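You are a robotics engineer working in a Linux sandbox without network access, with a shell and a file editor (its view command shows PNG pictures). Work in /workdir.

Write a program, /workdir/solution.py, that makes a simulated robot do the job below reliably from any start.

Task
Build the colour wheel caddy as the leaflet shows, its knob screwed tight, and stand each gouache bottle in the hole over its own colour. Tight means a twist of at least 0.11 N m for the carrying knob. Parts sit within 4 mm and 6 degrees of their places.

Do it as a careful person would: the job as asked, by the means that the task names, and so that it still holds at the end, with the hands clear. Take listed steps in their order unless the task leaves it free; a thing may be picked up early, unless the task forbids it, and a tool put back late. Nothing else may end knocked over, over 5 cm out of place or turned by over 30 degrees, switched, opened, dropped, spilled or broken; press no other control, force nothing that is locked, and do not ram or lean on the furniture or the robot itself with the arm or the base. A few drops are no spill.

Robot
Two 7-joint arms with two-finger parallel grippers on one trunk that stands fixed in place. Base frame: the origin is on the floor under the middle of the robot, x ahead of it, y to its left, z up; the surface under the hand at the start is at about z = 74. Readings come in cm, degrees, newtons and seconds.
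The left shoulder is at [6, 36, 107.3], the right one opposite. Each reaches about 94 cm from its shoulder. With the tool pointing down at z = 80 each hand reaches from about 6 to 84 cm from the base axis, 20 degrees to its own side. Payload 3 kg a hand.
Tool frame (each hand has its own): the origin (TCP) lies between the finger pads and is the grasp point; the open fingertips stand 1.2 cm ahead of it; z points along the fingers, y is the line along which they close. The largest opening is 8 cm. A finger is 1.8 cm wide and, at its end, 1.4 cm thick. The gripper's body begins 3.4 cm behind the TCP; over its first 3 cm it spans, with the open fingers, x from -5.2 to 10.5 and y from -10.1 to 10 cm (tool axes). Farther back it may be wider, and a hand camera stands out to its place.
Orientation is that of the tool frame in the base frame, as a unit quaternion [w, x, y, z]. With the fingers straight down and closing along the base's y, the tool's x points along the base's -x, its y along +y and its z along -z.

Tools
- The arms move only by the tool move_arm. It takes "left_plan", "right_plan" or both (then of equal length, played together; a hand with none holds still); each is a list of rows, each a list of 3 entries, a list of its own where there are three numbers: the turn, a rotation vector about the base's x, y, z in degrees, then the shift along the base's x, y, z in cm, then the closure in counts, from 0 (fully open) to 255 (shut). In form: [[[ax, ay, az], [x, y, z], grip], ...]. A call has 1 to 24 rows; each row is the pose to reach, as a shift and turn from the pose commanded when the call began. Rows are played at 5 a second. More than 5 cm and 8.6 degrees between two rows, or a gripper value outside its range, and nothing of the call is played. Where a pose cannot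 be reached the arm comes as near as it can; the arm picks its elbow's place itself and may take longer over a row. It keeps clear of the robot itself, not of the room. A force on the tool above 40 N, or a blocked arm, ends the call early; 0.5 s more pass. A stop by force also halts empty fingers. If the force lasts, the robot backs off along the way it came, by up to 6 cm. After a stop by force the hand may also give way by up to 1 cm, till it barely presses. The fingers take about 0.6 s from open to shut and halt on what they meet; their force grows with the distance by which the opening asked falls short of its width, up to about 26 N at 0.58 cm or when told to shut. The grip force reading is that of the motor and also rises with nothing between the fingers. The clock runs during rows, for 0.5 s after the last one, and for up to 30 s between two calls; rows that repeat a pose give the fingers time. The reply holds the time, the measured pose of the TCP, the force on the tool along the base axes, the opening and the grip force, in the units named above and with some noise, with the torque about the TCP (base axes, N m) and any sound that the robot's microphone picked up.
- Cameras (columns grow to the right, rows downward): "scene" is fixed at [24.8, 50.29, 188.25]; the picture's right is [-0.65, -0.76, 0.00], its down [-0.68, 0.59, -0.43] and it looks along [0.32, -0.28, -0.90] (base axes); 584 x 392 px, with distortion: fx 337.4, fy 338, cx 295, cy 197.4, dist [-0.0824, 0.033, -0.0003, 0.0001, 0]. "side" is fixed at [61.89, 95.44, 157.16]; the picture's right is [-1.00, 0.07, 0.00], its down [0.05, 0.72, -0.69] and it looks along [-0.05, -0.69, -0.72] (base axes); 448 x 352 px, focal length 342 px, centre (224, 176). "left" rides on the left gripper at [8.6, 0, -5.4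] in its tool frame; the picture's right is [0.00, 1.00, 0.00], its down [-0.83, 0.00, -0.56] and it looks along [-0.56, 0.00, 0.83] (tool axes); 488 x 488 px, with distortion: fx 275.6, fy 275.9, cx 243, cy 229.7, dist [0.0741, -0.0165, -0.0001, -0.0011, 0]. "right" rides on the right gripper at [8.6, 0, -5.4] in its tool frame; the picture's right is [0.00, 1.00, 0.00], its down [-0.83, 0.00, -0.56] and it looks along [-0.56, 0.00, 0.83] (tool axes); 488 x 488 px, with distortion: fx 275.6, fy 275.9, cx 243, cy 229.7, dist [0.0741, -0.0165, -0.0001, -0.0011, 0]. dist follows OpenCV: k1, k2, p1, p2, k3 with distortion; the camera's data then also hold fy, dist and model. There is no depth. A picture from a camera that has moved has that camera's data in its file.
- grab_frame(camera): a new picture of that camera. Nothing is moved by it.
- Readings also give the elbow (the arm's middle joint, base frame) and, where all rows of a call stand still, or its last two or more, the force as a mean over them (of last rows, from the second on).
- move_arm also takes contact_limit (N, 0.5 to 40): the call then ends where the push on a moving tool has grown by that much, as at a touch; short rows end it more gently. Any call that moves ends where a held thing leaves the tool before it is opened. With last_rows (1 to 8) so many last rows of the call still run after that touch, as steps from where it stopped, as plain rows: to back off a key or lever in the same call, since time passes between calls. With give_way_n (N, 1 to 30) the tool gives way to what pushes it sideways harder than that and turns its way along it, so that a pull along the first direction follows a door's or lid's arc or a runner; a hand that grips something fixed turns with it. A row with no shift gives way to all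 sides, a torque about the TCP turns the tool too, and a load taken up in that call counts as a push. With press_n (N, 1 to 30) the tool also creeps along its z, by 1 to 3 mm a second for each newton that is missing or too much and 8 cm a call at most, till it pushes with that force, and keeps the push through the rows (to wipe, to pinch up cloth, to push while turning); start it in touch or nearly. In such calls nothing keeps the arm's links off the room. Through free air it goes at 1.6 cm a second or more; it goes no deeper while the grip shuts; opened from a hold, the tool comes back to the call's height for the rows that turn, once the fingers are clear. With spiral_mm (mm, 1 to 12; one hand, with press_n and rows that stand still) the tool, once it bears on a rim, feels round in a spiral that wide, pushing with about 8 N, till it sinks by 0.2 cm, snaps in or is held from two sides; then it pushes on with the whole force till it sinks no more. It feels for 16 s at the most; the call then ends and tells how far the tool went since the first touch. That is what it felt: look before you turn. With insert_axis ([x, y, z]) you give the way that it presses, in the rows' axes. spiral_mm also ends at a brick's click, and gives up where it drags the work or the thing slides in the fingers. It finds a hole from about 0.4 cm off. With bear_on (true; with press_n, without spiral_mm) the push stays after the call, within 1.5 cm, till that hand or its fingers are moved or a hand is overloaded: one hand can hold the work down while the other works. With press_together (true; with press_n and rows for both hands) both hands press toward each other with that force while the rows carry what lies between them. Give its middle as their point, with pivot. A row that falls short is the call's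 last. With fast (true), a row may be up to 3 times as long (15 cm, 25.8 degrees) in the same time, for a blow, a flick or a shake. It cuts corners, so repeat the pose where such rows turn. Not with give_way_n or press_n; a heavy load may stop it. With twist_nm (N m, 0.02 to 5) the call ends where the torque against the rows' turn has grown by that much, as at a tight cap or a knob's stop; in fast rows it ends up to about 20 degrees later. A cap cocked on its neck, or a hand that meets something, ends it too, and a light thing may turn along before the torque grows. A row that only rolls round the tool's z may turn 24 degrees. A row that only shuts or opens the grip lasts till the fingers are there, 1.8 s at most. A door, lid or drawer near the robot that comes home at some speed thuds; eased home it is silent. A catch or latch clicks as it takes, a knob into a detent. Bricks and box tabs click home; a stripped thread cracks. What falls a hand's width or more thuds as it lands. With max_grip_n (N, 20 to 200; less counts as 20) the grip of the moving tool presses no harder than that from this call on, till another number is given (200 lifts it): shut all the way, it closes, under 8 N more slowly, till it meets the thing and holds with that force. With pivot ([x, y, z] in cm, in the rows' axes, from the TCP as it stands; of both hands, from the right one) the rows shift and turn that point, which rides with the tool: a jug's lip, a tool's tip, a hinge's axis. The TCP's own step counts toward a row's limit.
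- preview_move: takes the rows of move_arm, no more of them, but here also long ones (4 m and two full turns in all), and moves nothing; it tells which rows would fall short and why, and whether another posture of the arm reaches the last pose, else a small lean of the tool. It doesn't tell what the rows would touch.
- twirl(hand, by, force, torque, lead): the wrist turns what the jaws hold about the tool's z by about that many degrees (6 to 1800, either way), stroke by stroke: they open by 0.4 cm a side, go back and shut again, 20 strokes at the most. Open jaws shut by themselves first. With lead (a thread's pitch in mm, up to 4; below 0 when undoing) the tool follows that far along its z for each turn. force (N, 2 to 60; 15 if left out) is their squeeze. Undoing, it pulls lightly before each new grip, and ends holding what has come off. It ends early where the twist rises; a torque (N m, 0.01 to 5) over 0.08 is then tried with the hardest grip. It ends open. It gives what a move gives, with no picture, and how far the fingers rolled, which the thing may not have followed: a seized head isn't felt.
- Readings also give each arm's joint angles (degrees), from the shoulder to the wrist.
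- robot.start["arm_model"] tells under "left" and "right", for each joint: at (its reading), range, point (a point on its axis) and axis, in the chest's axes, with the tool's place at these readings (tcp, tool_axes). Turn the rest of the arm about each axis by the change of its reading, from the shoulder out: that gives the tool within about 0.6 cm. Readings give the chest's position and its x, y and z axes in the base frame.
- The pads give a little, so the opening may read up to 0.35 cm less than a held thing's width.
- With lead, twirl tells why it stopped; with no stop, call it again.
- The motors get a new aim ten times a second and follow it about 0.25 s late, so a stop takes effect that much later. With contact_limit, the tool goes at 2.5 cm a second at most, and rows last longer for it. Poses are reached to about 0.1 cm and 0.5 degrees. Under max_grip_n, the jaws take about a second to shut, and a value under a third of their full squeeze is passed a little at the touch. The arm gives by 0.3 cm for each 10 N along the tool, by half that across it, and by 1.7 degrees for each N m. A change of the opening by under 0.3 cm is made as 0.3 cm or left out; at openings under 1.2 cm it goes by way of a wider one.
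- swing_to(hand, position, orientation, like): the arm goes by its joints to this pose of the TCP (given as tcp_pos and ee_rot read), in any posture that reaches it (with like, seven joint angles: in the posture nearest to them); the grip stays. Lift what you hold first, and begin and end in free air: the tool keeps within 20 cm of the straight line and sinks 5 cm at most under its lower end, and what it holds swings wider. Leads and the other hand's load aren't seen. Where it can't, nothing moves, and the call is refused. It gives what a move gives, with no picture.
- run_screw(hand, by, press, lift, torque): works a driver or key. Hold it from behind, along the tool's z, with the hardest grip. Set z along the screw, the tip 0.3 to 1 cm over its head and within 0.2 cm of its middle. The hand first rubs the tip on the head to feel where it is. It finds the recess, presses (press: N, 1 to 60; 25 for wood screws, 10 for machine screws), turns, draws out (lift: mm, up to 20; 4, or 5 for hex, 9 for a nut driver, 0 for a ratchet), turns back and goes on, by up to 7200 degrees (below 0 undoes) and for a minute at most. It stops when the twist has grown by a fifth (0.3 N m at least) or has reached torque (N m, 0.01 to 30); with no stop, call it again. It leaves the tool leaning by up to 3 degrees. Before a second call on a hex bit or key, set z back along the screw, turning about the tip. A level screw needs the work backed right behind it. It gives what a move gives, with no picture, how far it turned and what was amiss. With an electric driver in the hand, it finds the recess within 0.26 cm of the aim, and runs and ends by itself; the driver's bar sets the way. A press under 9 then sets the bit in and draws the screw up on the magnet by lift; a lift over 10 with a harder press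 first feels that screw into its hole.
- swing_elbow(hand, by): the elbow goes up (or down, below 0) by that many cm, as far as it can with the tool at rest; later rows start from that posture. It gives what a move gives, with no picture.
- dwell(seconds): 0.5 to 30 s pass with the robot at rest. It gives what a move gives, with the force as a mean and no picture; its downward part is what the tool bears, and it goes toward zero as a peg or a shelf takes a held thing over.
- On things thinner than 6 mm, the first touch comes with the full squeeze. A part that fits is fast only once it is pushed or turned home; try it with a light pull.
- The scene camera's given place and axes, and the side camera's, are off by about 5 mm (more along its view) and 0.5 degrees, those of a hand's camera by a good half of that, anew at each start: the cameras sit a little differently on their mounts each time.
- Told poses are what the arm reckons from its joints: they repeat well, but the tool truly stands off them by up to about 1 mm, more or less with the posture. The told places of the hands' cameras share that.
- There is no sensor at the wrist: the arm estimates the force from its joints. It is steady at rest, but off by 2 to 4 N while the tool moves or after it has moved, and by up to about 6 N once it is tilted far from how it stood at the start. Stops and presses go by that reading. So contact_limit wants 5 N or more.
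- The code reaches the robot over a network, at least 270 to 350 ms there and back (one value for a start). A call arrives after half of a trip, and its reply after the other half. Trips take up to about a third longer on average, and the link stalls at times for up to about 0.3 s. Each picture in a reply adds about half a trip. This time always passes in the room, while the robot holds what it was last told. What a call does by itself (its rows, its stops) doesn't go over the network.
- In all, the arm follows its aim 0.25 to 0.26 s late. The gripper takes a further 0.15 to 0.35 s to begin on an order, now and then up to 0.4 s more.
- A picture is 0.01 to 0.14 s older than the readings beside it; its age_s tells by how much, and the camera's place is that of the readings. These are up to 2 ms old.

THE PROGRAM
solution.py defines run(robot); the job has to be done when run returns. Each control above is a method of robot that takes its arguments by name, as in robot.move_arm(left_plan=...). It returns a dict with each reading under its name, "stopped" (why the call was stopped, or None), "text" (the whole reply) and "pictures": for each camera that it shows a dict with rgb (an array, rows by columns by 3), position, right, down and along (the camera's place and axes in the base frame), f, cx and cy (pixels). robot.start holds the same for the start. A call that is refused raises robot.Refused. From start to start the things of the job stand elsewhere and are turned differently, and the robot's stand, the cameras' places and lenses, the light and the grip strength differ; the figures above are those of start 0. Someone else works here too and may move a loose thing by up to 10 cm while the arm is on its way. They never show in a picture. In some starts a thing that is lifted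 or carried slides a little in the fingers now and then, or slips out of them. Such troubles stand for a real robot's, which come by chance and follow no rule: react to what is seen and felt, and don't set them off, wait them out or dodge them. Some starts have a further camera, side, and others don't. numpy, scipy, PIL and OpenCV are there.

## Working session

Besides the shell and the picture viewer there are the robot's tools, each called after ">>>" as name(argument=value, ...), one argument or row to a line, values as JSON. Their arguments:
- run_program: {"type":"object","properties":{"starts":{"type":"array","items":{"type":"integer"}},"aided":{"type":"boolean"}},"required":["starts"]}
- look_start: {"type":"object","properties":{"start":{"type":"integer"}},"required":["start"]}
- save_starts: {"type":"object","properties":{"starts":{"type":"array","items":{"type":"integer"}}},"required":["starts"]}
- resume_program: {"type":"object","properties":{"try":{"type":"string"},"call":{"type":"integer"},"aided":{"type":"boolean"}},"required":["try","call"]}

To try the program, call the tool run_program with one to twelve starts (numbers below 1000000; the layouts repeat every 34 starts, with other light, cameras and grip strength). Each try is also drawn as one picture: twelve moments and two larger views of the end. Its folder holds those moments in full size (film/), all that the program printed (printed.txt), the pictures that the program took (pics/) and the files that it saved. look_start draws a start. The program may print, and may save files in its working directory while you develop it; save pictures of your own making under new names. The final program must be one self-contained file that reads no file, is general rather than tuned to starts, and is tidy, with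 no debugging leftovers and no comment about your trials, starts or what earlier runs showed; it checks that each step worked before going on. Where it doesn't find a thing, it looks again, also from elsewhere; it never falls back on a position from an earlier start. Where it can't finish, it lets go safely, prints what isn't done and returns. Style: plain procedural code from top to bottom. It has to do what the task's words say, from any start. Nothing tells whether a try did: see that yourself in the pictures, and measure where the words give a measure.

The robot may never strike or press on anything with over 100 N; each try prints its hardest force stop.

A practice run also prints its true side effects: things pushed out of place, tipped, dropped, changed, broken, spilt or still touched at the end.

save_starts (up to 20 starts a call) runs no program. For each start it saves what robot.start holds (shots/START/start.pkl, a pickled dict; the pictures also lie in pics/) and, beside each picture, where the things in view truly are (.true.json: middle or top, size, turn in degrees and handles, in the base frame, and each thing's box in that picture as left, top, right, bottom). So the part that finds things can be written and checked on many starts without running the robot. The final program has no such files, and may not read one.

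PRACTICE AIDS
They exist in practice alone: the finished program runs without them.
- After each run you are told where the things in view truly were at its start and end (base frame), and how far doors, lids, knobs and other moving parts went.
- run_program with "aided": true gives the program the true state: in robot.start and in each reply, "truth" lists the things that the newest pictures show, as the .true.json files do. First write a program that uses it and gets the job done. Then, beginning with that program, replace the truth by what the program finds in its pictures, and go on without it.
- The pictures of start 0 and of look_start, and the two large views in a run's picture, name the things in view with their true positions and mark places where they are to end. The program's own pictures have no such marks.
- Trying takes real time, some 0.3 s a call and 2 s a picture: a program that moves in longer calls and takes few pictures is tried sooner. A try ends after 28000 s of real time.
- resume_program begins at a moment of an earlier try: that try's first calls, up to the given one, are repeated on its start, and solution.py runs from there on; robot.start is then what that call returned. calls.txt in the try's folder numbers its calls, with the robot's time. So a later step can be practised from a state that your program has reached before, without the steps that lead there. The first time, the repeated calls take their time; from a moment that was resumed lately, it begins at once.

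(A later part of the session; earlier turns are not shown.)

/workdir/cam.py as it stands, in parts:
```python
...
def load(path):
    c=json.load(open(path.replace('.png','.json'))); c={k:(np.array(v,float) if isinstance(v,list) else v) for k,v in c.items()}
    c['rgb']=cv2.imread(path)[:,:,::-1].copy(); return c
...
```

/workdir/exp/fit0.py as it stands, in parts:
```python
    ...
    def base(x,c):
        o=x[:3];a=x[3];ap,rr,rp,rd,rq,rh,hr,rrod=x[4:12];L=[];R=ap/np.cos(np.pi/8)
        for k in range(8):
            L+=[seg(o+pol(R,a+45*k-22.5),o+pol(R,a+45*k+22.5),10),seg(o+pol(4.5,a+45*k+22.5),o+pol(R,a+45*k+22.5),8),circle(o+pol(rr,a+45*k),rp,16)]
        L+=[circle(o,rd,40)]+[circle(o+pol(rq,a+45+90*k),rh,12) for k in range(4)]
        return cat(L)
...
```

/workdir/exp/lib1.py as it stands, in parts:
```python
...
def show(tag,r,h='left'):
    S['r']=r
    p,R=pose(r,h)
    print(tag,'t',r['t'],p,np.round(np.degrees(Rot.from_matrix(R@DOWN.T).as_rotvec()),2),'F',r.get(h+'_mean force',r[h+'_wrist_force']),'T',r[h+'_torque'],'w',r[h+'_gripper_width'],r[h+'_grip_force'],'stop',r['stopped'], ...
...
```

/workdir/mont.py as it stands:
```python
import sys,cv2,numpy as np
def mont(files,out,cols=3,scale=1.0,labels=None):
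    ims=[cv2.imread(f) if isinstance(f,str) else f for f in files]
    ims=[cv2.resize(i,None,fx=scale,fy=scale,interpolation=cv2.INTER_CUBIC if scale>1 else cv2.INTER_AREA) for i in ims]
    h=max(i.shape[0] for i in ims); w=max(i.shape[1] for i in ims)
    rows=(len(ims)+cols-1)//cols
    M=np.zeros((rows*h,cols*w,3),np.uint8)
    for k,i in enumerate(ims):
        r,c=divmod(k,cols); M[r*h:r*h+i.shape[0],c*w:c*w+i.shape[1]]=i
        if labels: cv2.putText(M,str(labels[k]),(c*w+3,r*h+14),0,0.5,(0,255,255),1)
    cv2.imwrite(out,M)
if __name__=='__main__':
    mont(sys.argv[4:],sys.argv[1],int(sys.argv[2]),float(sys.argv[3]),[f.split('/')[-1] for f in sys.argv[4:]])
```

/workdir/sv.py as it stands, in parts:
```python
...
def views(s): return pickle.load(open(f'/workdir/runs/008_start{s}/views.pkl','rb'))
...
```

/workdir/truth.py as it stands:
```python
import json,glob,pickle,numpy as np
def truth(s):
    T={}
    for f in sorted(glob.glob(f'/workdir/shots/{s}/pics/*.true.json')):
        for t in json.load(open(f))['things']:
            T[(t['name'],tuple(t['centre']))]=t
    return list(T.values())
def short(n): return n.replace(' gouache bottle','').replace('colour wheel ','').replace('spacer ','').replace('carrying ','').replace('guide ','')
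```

View /workdir/v/a.png

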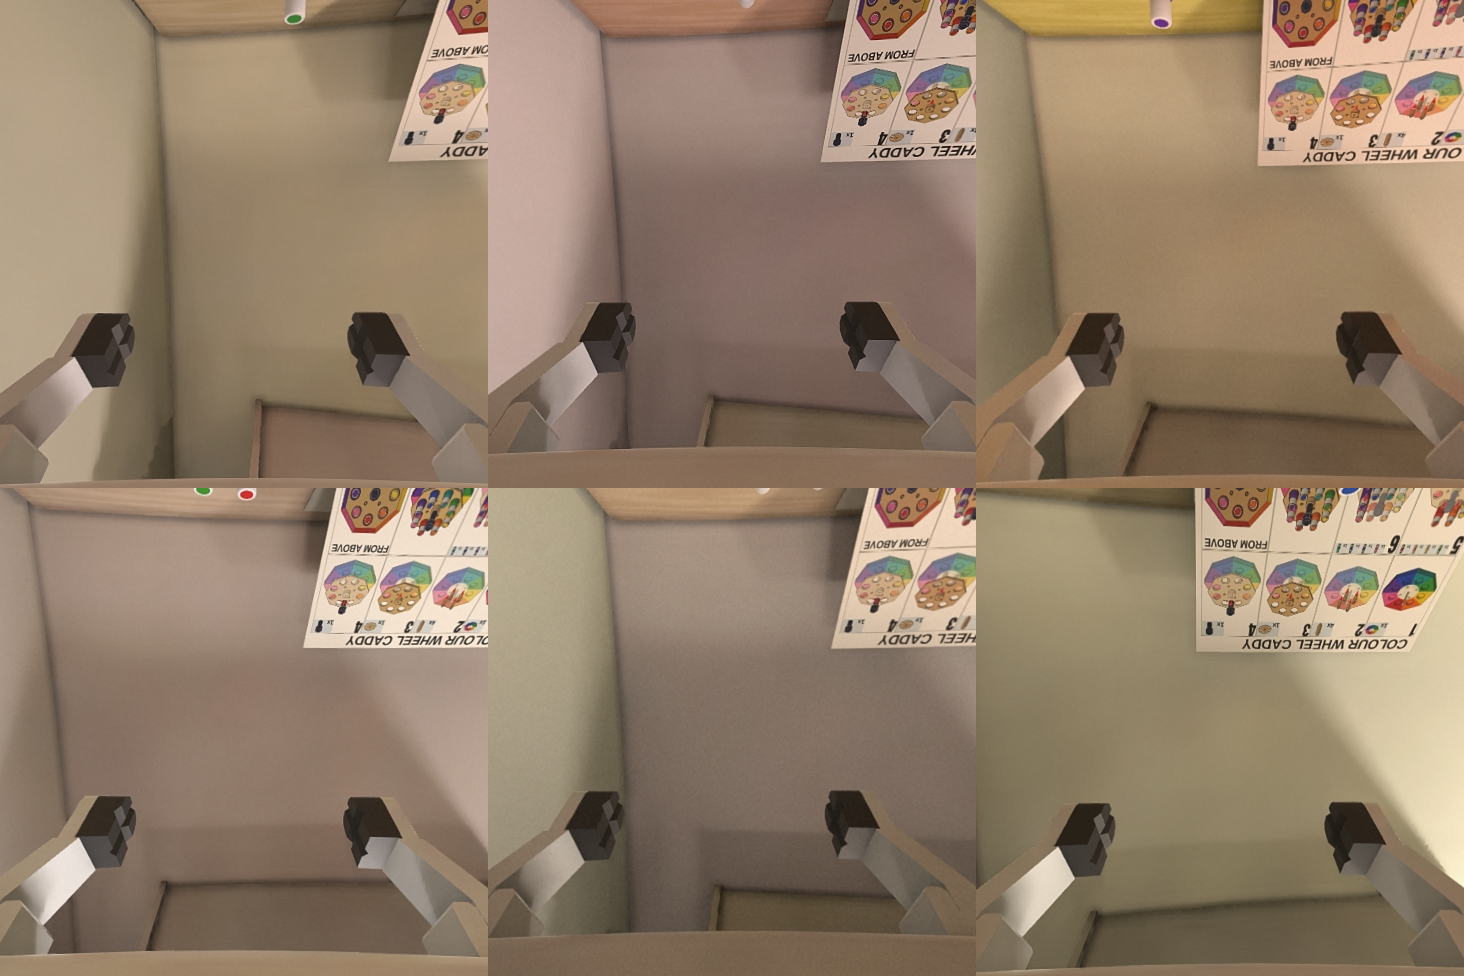

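```bash
mkdir -p /workdir/src; cd /workdir; cat > src/a_head.py <<'E'
"""Build the colour wheel caddy and stand each gouache bottle over its own colour.

Lengths are in cm and angles in degrees. A thing is a dict with its kind, its
origin "c" and its axes "R" (z runs along its own upright axis).
"""
import cv2
import numpy as np
from scipy.optimize import linear_sum_assignment
from scipy.spatial.transform import Rotation

UP = np.array([0.0, 0.0, 1.0])
HANDS = ("left", "right")
SIDE = {"left": 1, "right": -1}
TOOL_DOWN = np.diag([-1.0, 1.0, -1.0])
CAMERA_AT = np.array([8.6, 0.0, -5.4])
CAMERA_AXES = np.array([[0, 1, 0], [-0.8281, 0, -0.5607], [-0.5607, 0, 0.8281]])

# The sectors of the base, anticlockwise from above, and the leaflet's order of bottles.
WHEEL = {"red": (215, 50, 55), "orange": (240, 125, 45), "yellow": (240, 205, 50), "green": (65, 155, 55),
         "teal": (35, 150, 150), "blue": (50, 85, 190), "purple": (120, 65, 165), "pink": (240, 115, 175)}
ORDER = ("green", "yellow", "orange", "red", "pink", "purple", "blue", "teal")

# Nominal sizes; one common scale is measured on the base.
BASE_APOTHEM, PLATE_APOTHEM = 10.5, 9.1
BOTTLE_RING, PIN_RING = 6.774, 3.39
BASE_THICK, PLATE_THICK, BOARD_THICK = 2.2, 0.6, 0.6
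POCKET_DEPTH, PEG, PILLAR_BODY, BOSS = 0.8, 0.8, 4.0, 1.6
# Each kind as a stack of cylinders (from, to, radius) along its z, and the rims (z, radius) that show.
STACK = {"pillar": [(0, 0.8, 0.36), (0.8, 4.8, 0.75), (4.8, 5.6, 0.36)],
         "bottle": [(0, 7.6, 1.6), (7.6, 10.0, 1.25)],
         "knob": [(0, 4.2, 1.1), (4.2, 6.5, 1.72)],
         "plate": [(-0.6, 0, 9.5), (0, 1.6, 1.59)],
         "base": [(-2.2, 0, 11.0), (0, 7.4, 0.36)]}
RIMS = {"pillar": [(0, 0.3), (0.8, 0.75), (4.8, 0.75), (5.6, 0.3)],
        "bottle": [(0, 1.6), (10.0, 1.25), (10.0, 0.9)],
        "knob": [(0, 1.1), (6.5, 1.5)]}

state = {}


# ---------------------------------------------------------------- geometry

def norm(v):
    return np.linalg.norm(v, axis=-1)


def unit(v):
    v = np.asarray(v, float)
    return v / np.maximum(norm(v), 1e-9)[..., None]


def flat(v):
    return np.asarray(v, float) * [1, 1, 0]


def polar(radius, angle):
    a = np.radians(angle)
    return np.stack([radius * np.cos(a), radius * np.sin(a), 0 * (radius * a)], -1)


def heading(v):
    return np.degrees(np.arctan2(v[..., 1], v[..., 0]))


def wrap(angle, period=360):
    return (angle + period / 2) % period - period / 2


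def turn(vector):
    return Rotation.from_rotvec(np.radians(vector)).as_matrix()


def turn_vector(R):
    return np.degrees(Rotation.from_matrix(R).as_rotvec())


def angle_between(a, b):
    return np.degrees(np.arccos(np.clip((unit(a) * unit(b)).sum(-1), -1, 1)))


def turn_onto(a, b):
    """The shortest turn that takes direction a to direction b."""
    return turn(unit(np.cross(a, b)) * angle_between(a, b))


def tool_axes(yaw, pitch=0):
    """Fingers down; a positive pitch points them toward the hand camera's side."""
    return turn([0, 0, yaw]) @ turn([0, pitch, 0]) @ TOOL_DOWN


def make(kind, c, R=None, **more):
    return dict(kind=kind, c=np.array(c, float), R=np.eye(3) if R is None else R, **more)


def point_on(thing, local):
    return thing["c"] + state["scale"] * np.asarray(local, float) @ thing["R"].T


def length(kind):
    return STACK[kind][-1][1]


def middle(thing):
    return point_on(thing, [0, 0, length(thing["kind"]) / 2 if thing["kind"] in RIMS else 0])


def tilt(thing):
    return angle_between(thing["R"][:, 2], UP)


def cylinders(thing):
    s = state["scale"]
    return [(point_on(thing, [0, 0, a]), thing["R"][:, 2], (b - a) * s, r * s) for a, b, r in STACK[thing["kind"]]]


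def hidden(points, eye, solids, slack):
    """Which points lie behind one of the cylinders, each shrunk by the slack."""
    out = np.zeros(len(points), bool)
    ray = eye - points
    for foot, axis, height, radius in solids:
        p = points - foot
        a, da = p @ axis, ray @ axis + 1e-9
        t1, t2 = (slack - a) / da, (height - slack - a) / da
        lo, hi = np.maximum(np.minimum(t1, t2), 0), np.minimum(np.maximum(t1, t2), 1)
        p, d = p - a[:, None] * axis, ray - da[:, None] * axis
        t = np.clip(-(p * d).sum(1) / ((d * d).sum(1) + 1e-9), lo, hi)
        out |= (lo < hi) & (norm(p + t[:, None] * d) < radius - slack)
    return out

E
cat > src/b_vision.py <<'E'

# ---------------------------------------------------------------- pictures

def make_view(picture, hand, width):
    axes = np.array([picture["right"], picture["down"], picture["along"]], float)
    R = Rotation.from_matrix(axes.T @ CAMERA_AXES).as_matrix()
    image = cv2.GaussianBlur(picture["rgb"].astype(np.float32), (0, 0), 0.7)
    return dict(hand=hand, width=width, R=R, P=np.array(picture["position"]) - R @ CAMERA_AT, image=image,
                f=np.array([picture["f"], picture.get("fy", picture["f"])]),
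                centre=np.array([picture["cx"], picture["cy"]]), dist=np.array(picture.get("dist", np.zeros(5))))


def camera(view, eye=None):
    """The camera's place and axes, with the correction of its mount."""
    eye = state["eye"][view["hand"]] if eye is None else eye
    return view["P"] + view["R"] @ (CAMERA_AT + eye[:3]), CAMERA_AXES @ (view["R"] @ turn(eye[3:])).T


def project(view, points, eye=None):
    origin, axes = camera(view, eye)
    p = (points - origin) @ axes.T
    z = np.maximum(p[..., 2], 1e-3)
    x, y = p[..., 0] / z, p[..., 1] / z
    k1, k2, p1, p2, k3 = view["dist"]
    r2 = np.minimum(x * x + y * y, 2.5)
    g = 1 + r2 * (k1 + r2 * (k2 + r2 * k3))
    u = x * g + 2 * p1 * x * y + p2 * (r2 + 2 * x * x)
    v = y * g + 2 * p2 * x * y + p1 * (r2 + 2 * y * y)
    return np.clip(np.stack([u, v], -1) * view["f"] + view["centre"], -5000, 5000)


def sample(image, uv, how=cv2.INTER_LINEAR):
    grid = uv.astype(np.float32).reshape(len(uv), -1, 2)
    if not len(uv):
        return np.zeros(uv.shape[:-1] + image.shape[2:], image.dtype)
    return cv2.remap(image, grid, None, how).reshape(uv.shape[:-1] + image.shape[2:])


def open_part(view):
    """The part of a picture that the hand itself does not cover."""
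    known = state["calibrated"][view["hand"]]
    if view.get("masked") != known:
        mask = np.zeros(view["image"].shape[:2], np.float32)
        mask[3:445, 3:-3] = 1
        grow, gap = (0.15 if known else 0.7), view["width"] / 2
        for side in (-1, 1):
            corners = [(x * (wide + grow), side * y, z) for z, wide, thick in ((1.1 + grow, 0.9, 1.4), (-3.7, 1.1, 2.7))
                       for x in (-1, 1) for y in (gap - grow, gap + thick + grow)]
            hull = cv2.convexHull(project(view, view["P"] + np.array(corners) @ view["R"].T).astype(np.int32))
            cv2.fillConvexPoly(mask, hull, 0)
        view["mask"], view["masked"] = mask, known
    return view["mask"]


def sees(view, points, solids=()):
    shown = sample(open_part(view), project(view, points)) > 0.99
    return shown & ~hidden(points, camera(view)[0], solids, -0.08)


# ---------------------------------------------------------------- fitting outlines to pictures

def circle(centre, radius, count):
    angles = np.arange(count) * 360 / count
    return np.asarray(centre) + polar(radius, angles), polar(1, angles + 90)


def line(a, b, count):
    a, b = np.asarray(a, float), np.asarray(b, float)
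    return a + ((np.arange(count) + 0.5) / count)[:, None] * (b - a), np.tile(unit(b - a), (count, 1))


def octagon(apothem, z):
    corners = polar(apothem / np.cos(np.pi / 8), np.arange(9) * 45 - 22.5) + z * UP
    return [line(a, b, 8) for a, b in zip(corners, corners[1:])]


def outline(kind, eye):
    """Points and tangents of the edges that show from an eye, both in the thing's own frame."""
    if kind == "base":
        parts = octagon(BASE_APOTHEM, 0) + [circle([0, 0, 0], 4.365, 32)]
        parts += [line(polar(4.6, a), polar(11.2, a), 8) for a in np.arange(8) * 45 + 22.5]
        parts += [circle(c, 1.641, 12) for c in polar(BOTTLE_RING, np.arange(8) * 45)]
        parts += [circle(c, 0.404, 10) for c in polar(PIN_RING, np.arange(4) * 90 + 45)]
    elif kind == "plate":
        parts = octagon(PLATE_APOTHEM, 0) + [circle([0, 0, BOSS], 1.59, 20), circle([0, 0, BOSS], 0.433, 10)]
        parts += [circle(c, 1.67, 16) for c in polar(BOTTLE_RING, np.arange(8) * 45)]
        parts += [circle(c, 0.46, 10) for c in polar(PIN_RING, np.arange(4) * 90 + 45)]
    else:
        parts = [circle([0, 0, z], r, int(8 + 10 * r)) for z, r in RIMS[kind]]
        away = norm(flat(eye))
        for a, b, r in STACK[kind]:
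            if away > r:
                spread = np.degrees(np.arccos(r / away))
                for side in polar(r, heading(eye) + np.array([-spread, spread])):
                    parts.append(line(side + (a + 0.15) * UP, side + (b - 0.15) * UP, int(1 + 2.5 * (b - a))))
    points, tangents = (np.concatenate(p) for p in zip(*parts))
    own = [(a * UP, UP, b - a, r) for a, b, r in STACK[kind]]
    keep = ~hidden(points, eye, own, 0.02)
    return points[keep], tangents[keep]


def find_edges(view, points, tangents, reach, eye=None):
    """For each outline point the nearest clear edge across it: its pixel, the normal and a weight."""
    uv = project(view, points, eye)
    along = unit(project(view, points + 0.01 * tangents, eye) - uv)
    across = along[:, ::-1] * [-1, 1]
    steps = np.arange(-reach - 1.5, reach + 1.51, 0.5)
    grid = uv[:, None] + steps[:, None] * across[:, None]
    strip = sum(sample(view["image"], grid + k * along[:, None], cv2.INTER_CUBIC) for k in (-1.2, 0, 1.2)) / 3
    slope, steps = norm(strip[:, 2:] - strip[:, :-2]), steps[2:-2]
    mid = slope[:, 1:-1]
    peaks = mid * (mid >= slope[:, 2:]) * (mid > slope[:, :-2])
    best = (np.sqrt(peaks) * np.exp(-0.5 * (steps / (0.7 * reach)) ** 2)).argmax(1)
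    rows = np.arange(len(points))
    a, b, c = slope[rows, best], slope[rows, best + 1], slope[rows, best + 2]
    offset = steps[best] + np.clip(0.25 * (a - c) / (a - 2 * b + c - 1e-9), -0.5, 0.5)
    weight = np.clip((peaks[rows, best] - 2) / 8, 0, 1)
    return uv + offset[:, None] * across, across, weight, offset


def visible_outline(thing, view, solids):
    eye = (camera(view)[0] - thing["c"]) @ thing["R"] / state["scale"]
    points, tangents = outline(thing["kind"], eye)
    keep = sees(view, point_on(thing, points), solids)
    return points[keep], tangents[keep]


def fit(thing, views, shift, twist, reaches, solids=(), scale=0, mount=0):
    """Pull a thing's outline onto the edges in the views.

    shift and twist tell how far it may be off along and about the base's axes; scale and mount
    do so for the common scale and the camera's mount. The result's "score" is the share of its
    outline that lies on edges.
    """
    hand = views[0]["hand"]
    spread = np.r_[np.ones(3) * shift, np.ones(3) * twist, scale, np.ones(6) * mount]
    free = np.flatnonzero(spread)
    pivot = (middle(thing) - thing["c"]) @ thing["R"] / state["scale"]
    start, scale0, eye0 = middle(thing), state["scale"], state["eye"][hand]
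    x = np.zeros(13)

    def posed(x):
        R, s = turn(x[3:6]) @ thing["R"], scale0 + x[6]
        return start + x[:3] - s * R @ pivot, R, s, (eye0 + x[7:] if np.any(mount) else None)

    def misses(x, found):
        c, R, s, eye = posed(x)
        return np.concatenate([((project(v, c + s * p @ R.T, eye) - uv) * n).sum(1) for v, p, uv, n, _ in found])

    result = dict(thing, score=0.0, seen=0)
    for reach in reaches:
        found = []
        for view in views:
            points, tangents = visible_outline(result, view, solids)
            if len(points) > 3:
                uv, normal, weight, _ = find_edges(view, point_on(result, points), tangents @ result["R"].T, reach)
                found.append((view, points, uv, normal, weight))
        if not found:
            return dict(result, score=0.0, seen=0)
        strength = np.concatenate([f[4] for f in found])
        miss = misses(x, found)
        J = np.stack([(misses(x + 1e-3 * np.eye(13)[i], found) - miss) * 1e3 for i in free], 1)
        prior, step = np.diag(4 / spread[free] ** 2), np.zeros(len(free))
        for _ in range(6):
            w = strength / (1 + ((miss + J @ step) / (reach / 3)) ** 2) ** 2
            step = -np.linalg.solve(J.T @ (J * w[:, None]) + prior, J.T @ (w * miss) + prior @ x[free])
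        x[free] += step
        c, R, state["scale"], eye = posed(x)
        if eye is not None:
            state["eye"][hand] = eye
        result = dict(thing, c=c, R=R, seen=len(miss), score=np.mean(strength * np.exp(-(miss + J @ step) ** 2)))
    return result

E
cat > off.py <<'E'
import glob,pickle,sys,time
import numpy as np, cv2
from mont import mont
from truth import short
np.set_printoptions(precision=2,suppress=True,linewidth=170)
for f in sorted(glob.glob('/workdir/src/*.py')): exec(compile(open(f).read(),f,'exec'))
def fresh():
    state.clear(); state.update(scale=0.97,eye={h:np.zeros(6) for h in HANDS},calibrated={h:False for h in HANDS})
def old(s):
    D=pickle.load(open(f'/workdir/runs/008_start{s}/views.pkl','rb')); fresh()
    return {k:make_view(v,v['hand'],v['width']) for k,v in D['V'].items()},D['truth']
def bgr(v): return np.clip(v['image'],0,255).astype(np.uint8)[:,:,::-1].copy()
def overlay(things,v,z=2,solids=(),crop=None):
    im=cv2.resize(bgr(v),None,fx=z,fy=z,interpolation=cv2.INTER_CUBIC); U=[]
    for t in things:
        p,_=visible_outline(t,v,solids)
        for u in project(v,point_on(t,p)): cv2.circle(im,tuple(np.round(u*z+(z-1)/2).astype(int)),1,(255,0,255),-1)
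    if crop:
        u=(project(v,middle(things[0]))*z).astype(int); im=cv2.copyMakeBorder(im,crop,crop,crop,crop,0); u=np.clip(u,0,488*z); im=im[u[1]:u[1]+2*crop,u[0]:u[0]+2*crop]
    return im
def tget(T,n): return [t for t in T if n in t['name']]
E
cat > t1.py <<'E'
from off import *
out={}
for s in (0,7,11,16,19,28):
    V,T=old(s); t=tget(T,'base')[0]
    state['scale']=t['size'][0]/21
    b=make('base',[*t['centre'][:2],t['foot_top_z'][0]+2.2*state['scale']],turn([0,0,t['yaw']]))
    for h in HANDS:
        vs=[v for k,v in V.items() if v['hand']==h and k!='up']
        t0=time.time()
        f=fit(b,vs,2,[0,0,5],(10,6,4,2,1.5,1.5),scale=.05,mount=[.5]*3+[.6]*3); state['calibrated'][h]=True
        print(s,h,f['c'],f['c']-b['c'],'%.2f'%wrap(heading(f['R'][:,0])-t['yaw']),'sc %.4f %.4f'%(state['scale'],t['size'][0]/21),state['eye'][h],'%.2f'%f['score'],'%.1fs'%(time.time()-t0))
    out[s]=dict(eye=state['eye'].copy(),scale=state['scale'],base=f)
pickle.dump(out,open('cal.pkl','wb'))
E
python3 t1.py
```

```text
0 left [62.   21.98 76.79] [-0.1   0.08 -0.01] -0.33 sc 0.9983 1.0000 [-0.02  0.18 -0.1  -0.28 -0.04  0.01] 0.97 0.1s
0 right [62.05 21.94 76.81] [-0.05  0.04  0.01] -0.38 sc 0.9983 1.0000 [-0.01  0.18  0.12  0.07 -0.16  0.3 ] 0.96 0.1s
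7 left [64.31  9.99 76.64] [ 0.01 -0.01 -0.01] 0.52 sc 0.9837 0.9810 [-0.16 -0.06 -0.09  0.08 -0.04 -0.15] 0.97 0.1s
7 right [64.31  9.94 76.6 ] [ 0.01 -0.06 -0.06] 0.44 sc 0.9839 0.9810 [ 0.03 -0.19 -0.35 -0.13 -0.2   0.21] 0.98 0.1s
11 left [64.31  1.71 76.89] [ 0.01 -0.09  0.08] 0.16 sc 1.0023 1.0048 [-0.43 -0.06  0.29 -0.39 -0.07  0.11] 0.97 0.1s
11 right [64.31  1.72 76.84] [ 0.01 -0.08  0.03] 0.13 sc 1.0034 1.0048 [ 0.01 -0.38 -0.   -0.27  0.13  0.25] 0.96 0.1s
16 left [77.14 -2.64 75.79] [ 0.04  0.06 -0.06] -0.51 sc 0.9357 0.9333 [-0.38 -0.19  0.25 -0.13 -0.12  0.04] 0.95 0.1s
16 right [77.1  -2.7  75.87] [0.   0.   0.02] -0.51 sc 0.9341 0.9333 [ 0.06  0.12 -0.2   0.04 -0.09 -0.25] 0.97 0.1s
19 left [65.79 22.44 75.89] [-0.01 -0.06 -0.1 ] -0.43 sc 0.9982 0.9952 [ 0.23  0.03  0.42 -0.01 -0.12  0.05] 0.91 0.2s
19 right [65.79 22.5  75.83] [-0.01  0.   -0.16] -0.35 sc 0.9970 0.9952 [ 0.18  0.29 -0.42 -0.18  0.02 -0.12] 0.96 0.1s
28 left [65.55 -4.83 76.68] [0.15 0.07 0.11] 0.12 sc 0.9871 0.9857 [-0.38  0.09  0.24 -0.22  0.13 -0.24] 0.91 0.1s
28 right [65.5  -4.86 76.57] [0.1  0.04 0.  ] 0.10 sc 0.9849 0.9857 [ 0.11 -0.05 -0.03 -0.41  0.21 -0.29] 0.97 0.1s
```

```bash
cd /workdir; cat >> off.py <<'E'
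def oldcal(s):
    V,T=old(s); c=pickle.load(open('/workdir/cal.pkl','rb'))[s]
    state.update(eye=c['eye'],scale=c['scale'],calibrated={h:True for h in HANDS}); return V,T,c['base']
def rect(v,t,w=3,lo=-1,hi=11,res=50):
    a=t['R'][:,2]; n=unit(np.cross(a,camera(v)[0]-middle(t))); s=state['scale']
    Z,X=np.meshgrid(np.arange(hi*res,lo*res,-1)/res,np.arange(-w*res,w*res)/res,indexing='ij')
    im=np.clip(sample(v['image'],project(v,t['c']+s*(Z[...,None]*a+X[...,None]*n)),cv2.INTER_CUBIC),0,255).astype(np.uint8)[:,:,::-1].copy()
    for z in range(lo,hi+1):
        y=int((hi-z)*res); cv2.line(im,(0,y),(25,y),(0,255,255),1); cv2.line(im,(2*w*res-25,y),(2*w*res,y),(0,255,255),1); cv2.putText(im,str(z),(27,y+4),0,.4,(0,255,255))
    for x in np.arange(-w,w,.5): cv2.line(im,(int((x+w)*res),0),(int((x+w)*res),12),(0,255,255),1)
    return im
def axes_for(a): return turn_onto(UP,unit(a)) if angle_between(a,UP)<179 else turn([180,0,0])
E
cat > t2.py <<'E'
from off import *
V,T,b=oldcal(0); ims=[]
for n in('yellow','orange'):
    t=tget(T,n)[0]; th=make('bottle',[*t['centre'][:2],t['foot_top_z'][0]])
    f=fit(th,list(V.values()),.5,0,(4,2,1.5)); print(n,f['c'],th['c'],f['score'])
    ims.append(rect(V['R2' if n=='yellow' else 'cleft0'],f))
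t=tget(T,'teal')[0]
th=make('bottle',np.array(t['centre'])-5*polar(1,-95),axes_for(polar(1,-95)))
f=fit(th,[V[k] for k in('R0','R1','R2','R3')],.7,8,(8,4,2,1.5)); print(middle(f),t,f['score'],f['R'][:,2])
ims+= [rect(V['R2'],f),rect(V['R1'],f)]
t=tget(T,'knob')[0]; a=unit(polar(1,-5)+.15*UP)
th=make('knob',np.array(t['centre'])-3.25*a,axes_for(a))
f=fit(th,[V[k] for k in('L5','R1','R3','L4')],.7,8,(8,4,2,1.5)); print(middle(f),t,f['score'],f['R'][:,2])
ims+= [rect(V['R3'],f),rect(V['L5'],f)]
mont(ims,'v/a.png',6,1)
E
python3 t2.py; python3 mont.py v/b.png 2 1.5 runs/003_start0/pics/038_right.png runs/003_start0/pics/040_right.png
```

```text
yellow [ 65.19 -10.88  74.61] [ 65.2 -10.9  74.6] 0.7177547336653043
orange [62.19  5.6  74.61] [62.2  5.6 74.6] 0.7283454161713809
[ 67.98 -28.04  75.52] {'name': 'teal gouache bottle', 'centre': [68.0, -28.1, 75.6], 'size': [3.2, 3.2, 10.0], 'yaw': -175.0, 'tilt': 90, 'foot_top_z': [73.3, 77.8]} 0.744838054111288 [ 0.09 -1.   -0.  ]
[ 59.31 -13.3   76.14] {'name': 'carrying knob', 'centre': [59.3, -13.4, 76.2], 'size': [3.6, 3.6, 6.5], 'yaw': 175.0, 'tilt': 81, 'foot_top_z': [73.9, 78.5]} 0.7293218665774907 [ 0.98 -0.09  0.15]
```

View /workdir/v/a.png

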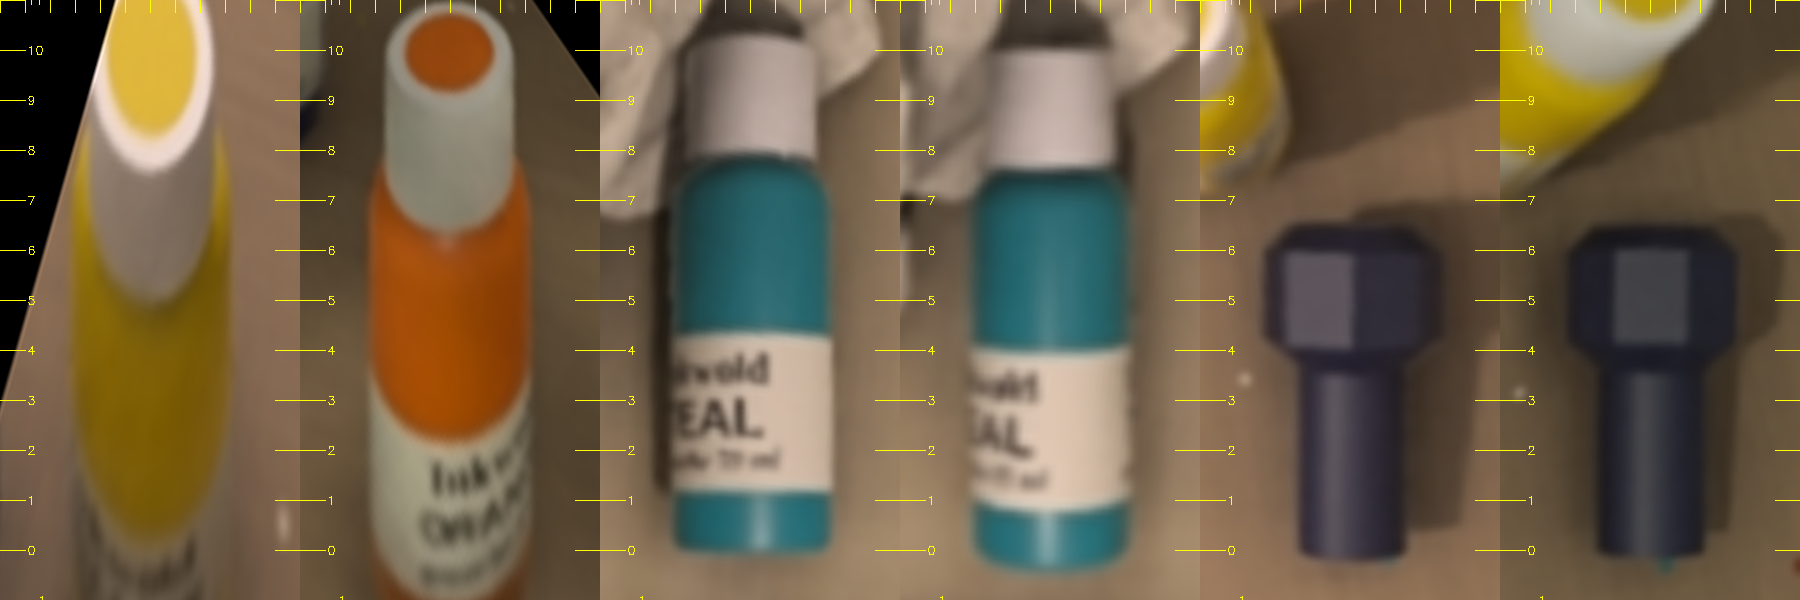

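View /workdir/v/b.png

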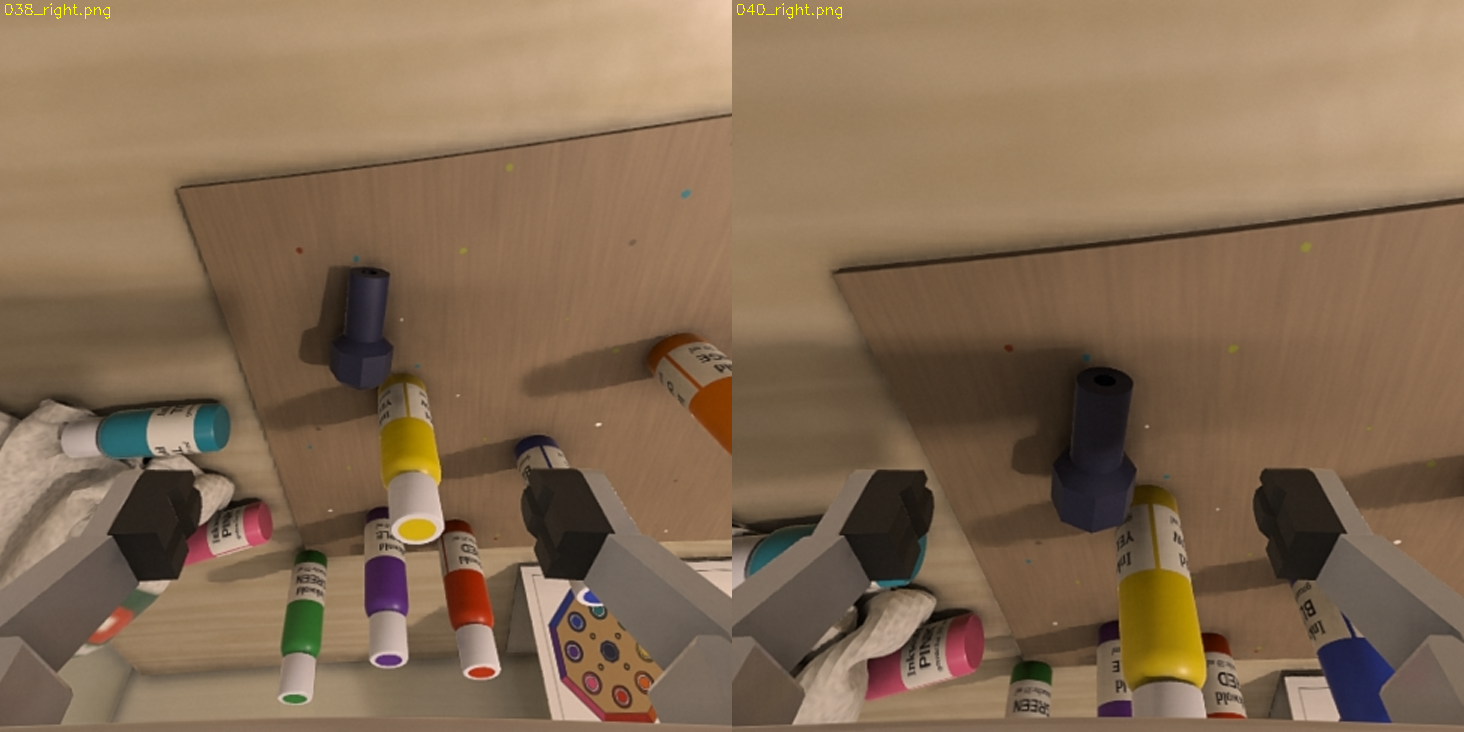

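```bash
cd /workdir; python3 - <<'E'
import re
s=open('src/a_head.py').read()
s=s.replace('''"bottle": [(0, 7.6, 1.6), (7.6, 10.0, 1.25)],
         "knob": [(0, 4.2, 1.1), (4.2, 6.5, 1.72)],''','''"bottle": [(0, 7.2, 1.58), (7.2, 10.0, 1.27)],
         "knob": [(0, 3.95, 1.07), (3.95, 6.15, 1.72), (6.15, 6.5, 1.3)],''')
s=s.replace('''"bottle": [(0, 1.6), (10.0, 1.25), (10.0, 0.9)],
        "knob": [(0, 1.1), (6.5, 1.5)]}''','''"bottle": [(0.05, 1.58), (1.1, 1.58), (4.25, 1.58), (7.6, 1.27), (10.0, 1.27), (10.0, 0.89)],
        "knob": [(0, 1.07), (6.5, 1.3)]}''')
s=s.replace('''state = {}
''','''# The part of the desk that is searched, as a grid.
CELL = 0.2
GRID = np.stack(np.meshgrid(np.arange(22, 112, CELL), np.arange(-78, 76, CELL), [0.0], indexing="ij"), -1)[:, :, 0]

state = {}
''')
open('src/a_head.py','w').write(s)
E
cat > src/c_find.py <<'E'

# ---------------------------------------------------------------- plan views

def plan_view(view, z, cells):
    """A picture as it falls on the level z within a window of the grid, and the trust in each cell."""
    points = GRID[cells][2::5, 2::5] + z * UP
    size = GRID[cells].shape[1::-1]
    uv = cv2.resize(project(view, points).astype(np.float32), size)
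    steep = cv2.resize(np.maximum(unit(camera(view)[0] - points)[..., 2], 0).astype(np.float32), size)
    shown = cv2.erode(sample(open_part(view), uv), np.ones((3, 3))) > 0.99
    return sample(view["image"], uv), shown * steep ** 3


def window(centre, reach):
    lo = np.clip((centre[:2] - reach - GRID[0, 0, :2]) / CELL, 0, np.array(GRID.shape[:2]) - 10).astype(int) // 5 * 5
    hi = np.minimum(lo + int(2 * reach / CELL) // 5 * 5, np.array(GRID.shape[:2]) // 5 * 5)
    return slice(lo[0], hi[0]), slice(lo[1], hi[1])


def view_window(view):
    origin, axes = camera(view)
    return window(origin + 10 * unit(flat(axes[2])), 36)


def fuse(views, z, feature):
    """The mean over the views of a feature of their plan views at the level z."""
    total, trust = None, np.full(GRID.shape[:2], 0.05, np.float32)
    for view in views:
        cells = view_window(view)
        image, weight = plan_view(view, z, cells)
        value = feature(image, view)
        if total is None:
            total = np.zeros(GRID.shape[:2] + value.shape[2:], value.dtype)
        total[cells] += (value.T * weight.T).T
        trust[cells] += weight
    return (total.T / trust.T).T


def edges(image, view=None):
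    """Edge strength from 0 to 1, with twice the angle of the edge's normal as its phase."""
    image = cv2.GaussianBlur(image, (0, 0), 0.6)
    g = (cv2.Sobel(image, -1, 0, 1) + 1j * cv2.Sobel(image, -1, 1, 0)) / 8
    square = g[..., 0] ** 2 + g[..., 1] ** 2 + g[..., 2] ** 2
    return (square / (np.abs(square) + 50)).astype(np.complex64)

E
cat > t3.py <<'E'
from off import *
ims=[]
for s in (0,7,11,16,19,28):
    V,T,b=oldcal(s); vs=[v for k,v in V.items() if k!='up']; z=b['c'][2]-2.2*state['scale']-.3
    t0=time.time(); A=fuse(vs,z,lambda i,v:i); E=fuse(vs,z,edges); print(time.time()-t0)
    ims.append(A.astype(np.uint8)[::-1,::-1,::-1].copy())
    if s in(0,19,28): ims.append(np.repeat((np.abs(E)*300).clip(0,255).astype(np.uint8)[::-1,::-1,None],3,2))
mont(ims,'v/a.png',3,.85)
E
python3 t3.py
```

```text
0.16840648651123047
0.14137840270996094
0.13426899909973145
0.13721013069152832
0.13566827774047852
0.13803648948669434
```

View /workdir/v/a.png

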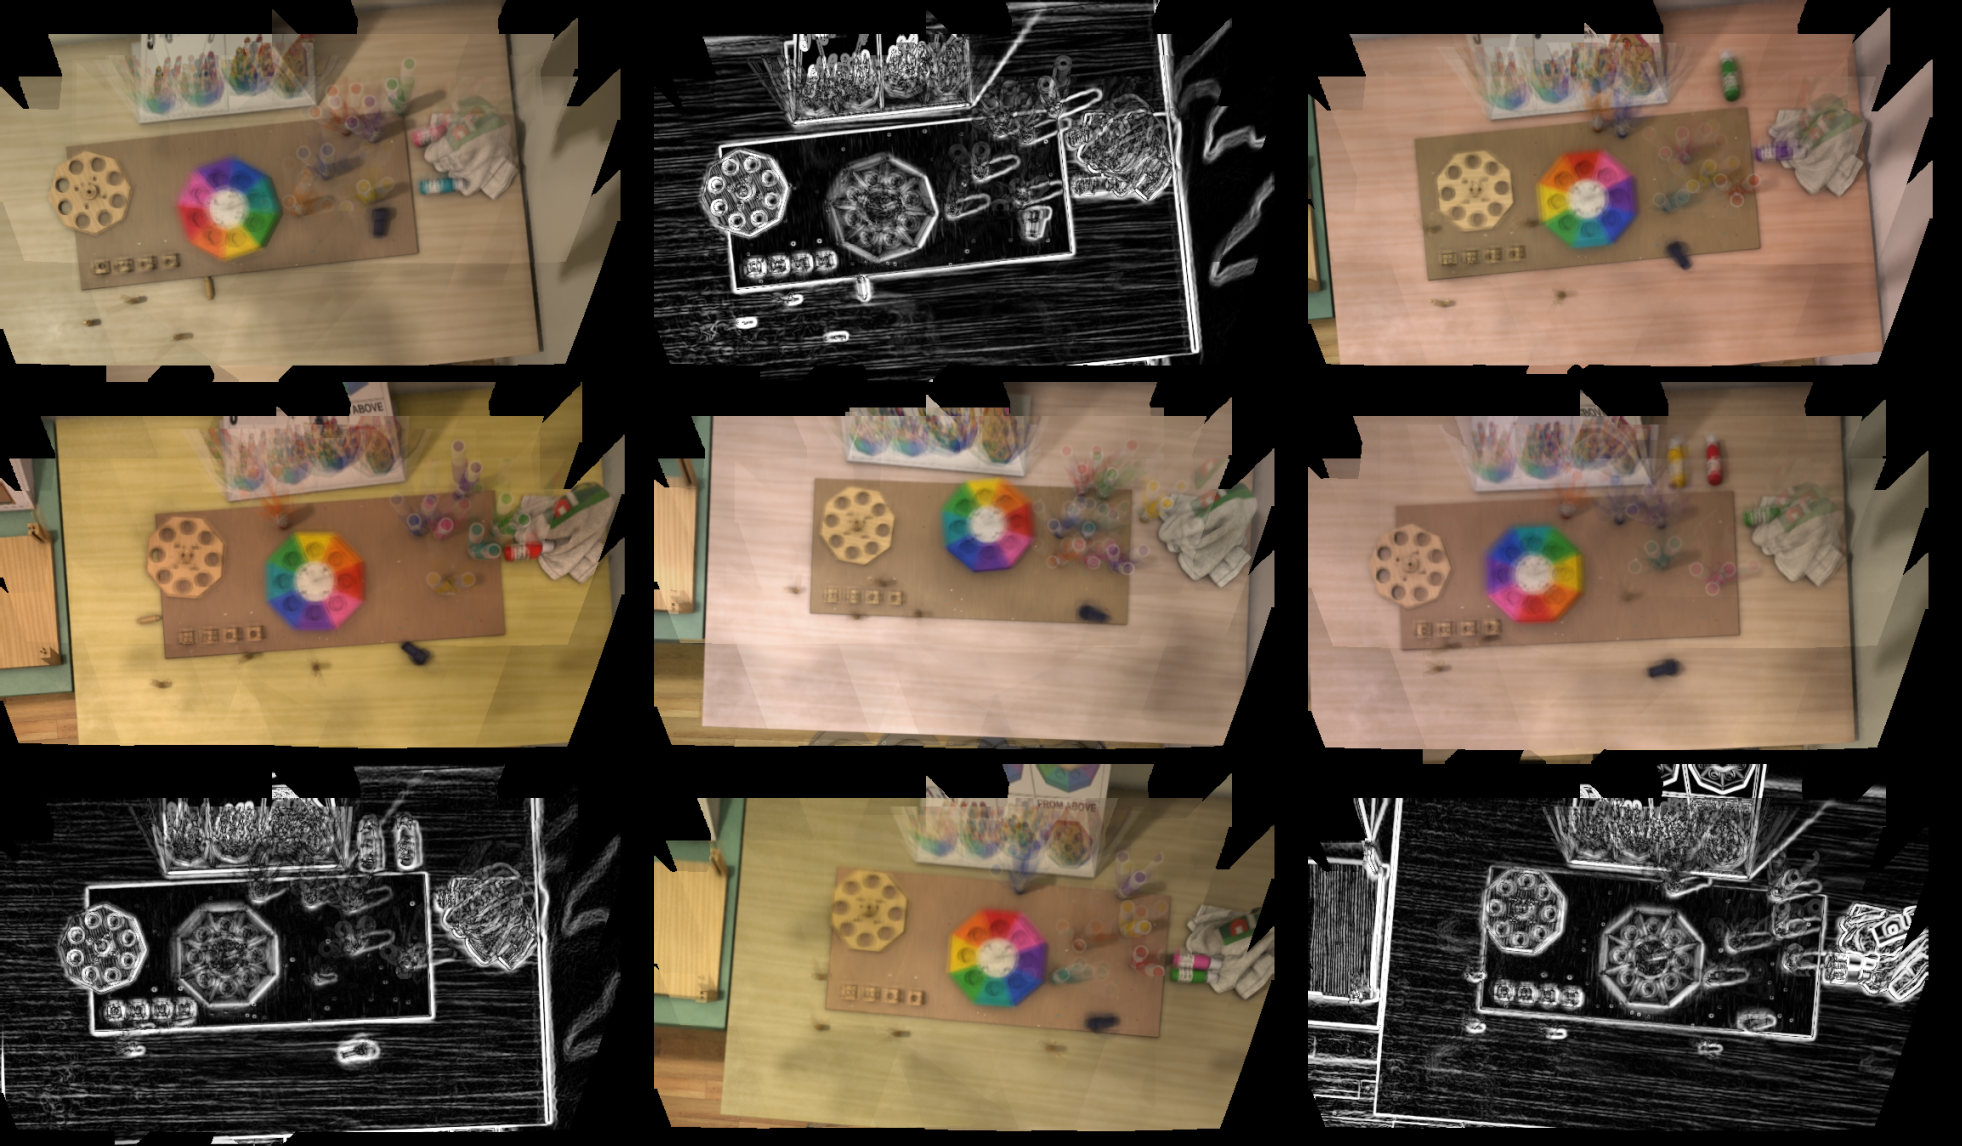

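```bash
cd /workdir; cat > t4.py <<'E'
from off import *
import colorsys
def med(vs,P):
    o=[sample(v['image'],project(v,P))[sees(v,P)] for v in vs]; o=np.concatenate(o); return np.median(o,0) if len(o) else np.full(3,np.nan)
def hs(c): h,s,v=colorsys.rgb_to_hsv(*c); return '%3.0f/%.2f'%(h*360,s) if h==h else '   -    '
for s in (0,7,11,16,19,28):
    V,T,b=oldcal(s)
    for h in HANDS:
        vs=[v for k,v in V.items() if k!='up' and v['hand']==h]
        w=med(vs,point_on(b,polar(2,np.arange(8)*45.)))
        pal=np.array([med(vs,point_on(b,polar(9.4,45*k+np.array([-10,0,10.]))))/w for k in range(8)])
        k0=int(np.argmin([norm(np.roll(pal,-k,0)*240-np.array(list(WHEEL.values()))).sum() for k in range(8)]))
        print(s,h,w.round(),k0,'\n  sec ',' '.join(hs(c) for c in np.roll(pal,-k0,0)))
        d=[];bd=[]
        for n in WHEEL:
            t=tget(T,n)[0]; c=np.array(t['centre'])
            d.append(hs(med(vs,c[None]+5*state['scale']*UP)/w) if t['tilt']<5 else '   -    ')
            o=[]
            for v in vs:
                P=(c+.8*UP+1.58*unit(flat(camera(v)[0]-c)))[None]
                if sees(v,P)[0] and norm(flat(camera(v)[0]-c))>10: o.append(sample(v['image'],project(v,P))[0])
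            bd.append(hs(np.median(o,0)/w) if t['tilt']<5 and o else '   -    ')
        print('  dot ',' '.join(d)); print('  body',' '.join(bd))
E
python3 t4.py 2>/dev/null; python3 - <<'E'
from truth import *
for s in range(34):
    T=truth(s); b=[t for t in T if 'base' in t['name']][0]; z=b['foot_top_z'][0]-.6
    print(s,' '.join('%s(%.0f,%.0f h%.1f t%d)'%(short(t['name'])[:4],*t['centre'][:2],t['centre'][2]-z,t['tilt']) for t in T if 'bottle' in t['name'] and t['tilt']>5),end=' | ')
E
```

```text
0 left [209. 198. 173.] 2 
  sec  353/0.70  19/0.70  48/0.78 113/0.65 178/0.76 224/0.79 260/0.65 317/0.55
  dot    9/0.87  28/0.89  53/0.92    -        -     229/0.70 263/0.64    -    
  body  11/0.96  28/0.97  52/1.00 115/0.65    -     230/0.74 267/0.66    -    
0 right [236. 207. 186.] 2 
  sec    0/0.67  23/0.67  50/0.73 118/0.55 185/0.68 227/0.75 261/0.63 323/0.52
  dot   14/0.86  31/0.92  55/0.82 127/0.56    -     231/0.74 264/0.60    -    
  body  15/0.96  31/1.00  52/0.99 119/0.58    -     233/0.67 271/0.63    -    
7 left [208. 199. 182.] 2 
  sec    8/0.86  27/0.87  53/0.83 126/0.56 193/0.74 229/0.75 262/0.67 328/0.57
  dot    9/0.81  29/0.93  53/0.92    -     194/0.77 230/0.78    -     332/0.58
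  body  13/0.97  28/1.00  51/0.99    -     192/0.79 234/0.75    -     340/0.62
7 right [215. 189. 167.] 2 
  sec   10/0.85  29/0.85  55/0.79 130/0.56 195/0.67 231/0.72 263/0.64 331/0.53
  dot   11/0.84    -      54/0.85    -     196/0.78 232/0.75    -     333/0.56
  body  14/0.95  28/0.96  53/0.99    -     192/0.70 234/0.71    -     343/0.58
11 left [216. 185. 157.] 2 
  sec    9/0.83  29/0.87  53/0.88 123/0.55 193/0.70 230/0.69 264/0.61 329/0.52
  dot     -      23/0.85  47/0.72    -     189/0.41 227/0.78    -        -    
  body    -      25/0.97  46/0.99    -     182/0.72 228/0.75 266/0.71 333/0.66
11 right [221. 188. 155.] 2 
  sec    8/0.85  29/0.90  53/0.98 122/0.60 192/0.69 231/0.69 261/0.61 327/0.54
  dot     -      24/0.92  49/0.99 113/0.74 184/0.80 228/0.79 264/0.69 326/0.64
  body    -      24/0.99  44/0.99 105/0.85 179/0.76 231/0.75 267/0.73 334/0.69
16 left [205. 191. 179.] 2 
  sec    2/0.76  26/0.82  51/0.86 118/0.59 185/0.72 227/0.73 260/0.62 321/0.53
  dot     -      18/0.75  46/0.66    -     180/0.72 224/0.77 257/0.59 317/0.55
  body    -      19/0.84  44/0.88 106/0.73 177/0.71 228/0.72 261/0.33 327/0.61
16 right [206. 193. 173.] 2 
  sec    6/0.82  27/0.86  52/0.87 121/0.57 191/0.71 230/0.70 263/0.62 329/0.55
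  dot  359/0.76  21/0.80  48/0.86 114/0.62 184/0.73 226/0.77 261/0.62 321/0.57
  body   2/0.82  21/0.87  47/0.92 108/0.71 179/0.66 230/0.72 268/0.63 330/0.62
19 left [195. 174. 167.] 2 
  sec    3/0.77  25/0.86  52/0.96 119/0.65 188/0.81 228/0.78 260/0.65 323/0.54
  dot     -      20/0.85    -        -     181/0.74 226/0.80 258/0.63 319/0.54
  body    -      22/0.92    -        -     179/0.78 225/0.77 263/0.70 326/0.65
19 right [215. 194. 163.] 2 
  sec    1/0.67  24/0.78  50/0.83 119/0.58 188/0.75 228/0.74 261/0.61 323/0.50
  dot     -        -        -        -     180/0.68 225/0.76 260/0.63 319/0.56
  body    -      18/0.86    -        -     175/0.70 226/0.75 265/0.65 331/0.60
28 left [219. 201. 158.] 2 
  sec    3/0.85  25/0.91  51/0.93 119/0.64 187/0.80 227/0.81 260/0.72 324/0.62
  dot    3/0.67  24/0.89    -        -     186/0.77 229/0.78 256/0.45    -    
  body   7/0.93  24/0.96    -        -     189/0.86 234/0.75 264/0.71    -    
28 right [212. 191. 162.] 2 
  sec  356/0.73  22/0.74  48/0.74 117/0.53 181/0.64 226/0.72 260/0.62 320/0.55
  dot  357/0.73  19/0.74  48/0.83    -     181/0.73 225/0.74 260/0.63    -    
  body 360/0.78  21/0.84  44/0.88    -     178/0.68 231/0.67 264/0.67    -    
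0 teal(68,-28 h1.6 t90) pink(80,-26 h2.1 t84) | 1  | 2 yell(89,-25 h1.6 t90) | 3  | 4 red(76,-44 h2.0 t84) purp(93,-32 h1.5 t90) | 5 pink(93,-32 h1.6 t90) | 6 red(91,-36 h1.5 t90) | 7 gree(93,-23 h1.6 t90) purp(75,-34 h3.0 t71) | 8 gree(92,-42 h1.5 t90) | 9 gree(90,-33 h1.5 t90) | 10 red(88,-35 h1.5 t90) | 11 red(72,-47 h2.3 t81) | 12 purp(62,-32 h1.5 t90) | 13 teal(86,-39 h1.6 t90) | 14  | 15  | 16  | 17 red(92,-27 h1.6 t90) gree(78,-46 h2.0 t84) pink(91,-34 h1.6 t90) | 18 yell(66,-42 h1.5 t90) gree(91,-36 h1.5 t90) | 19 red(92,-20 h1.6 t90) yell(92,-11 h1.6 t90) gree(80,-32 h2.1 t83) | 20  | 21 gree(83,-34 h1.6 t90) purp(91,-26 h1.6 t90) | 22 purp(92,-22 h1.6 t90) pink(68,-38 h1.6 t90) | 23 gree(87,-25 h1.6 t90) | 24 yell(91,-29 h1.7 t90) | 25  | 26 red(92,-23 h1.5 t90) gree(90,-8 h1.5 t90) | 27 yell(71,-35 h1.5 t90) gree(92,-13 h1.5 t90) purp(79,-34 h2.2 t82) | 28 gree(62,-50 h1.6 t90) pink(65,-51 h2.3 t81) | 29 yell(63,-39 h1.6 t90) | 30 yell(78,-38 h2.1 t84) pink(92,-23 h1.6 t90) | 31 pink(58,-40 h1.6 t90) | 32 pink(72,-45 h1.5 t90) | 33 red(93,-28 h1.5 t90) | 
```

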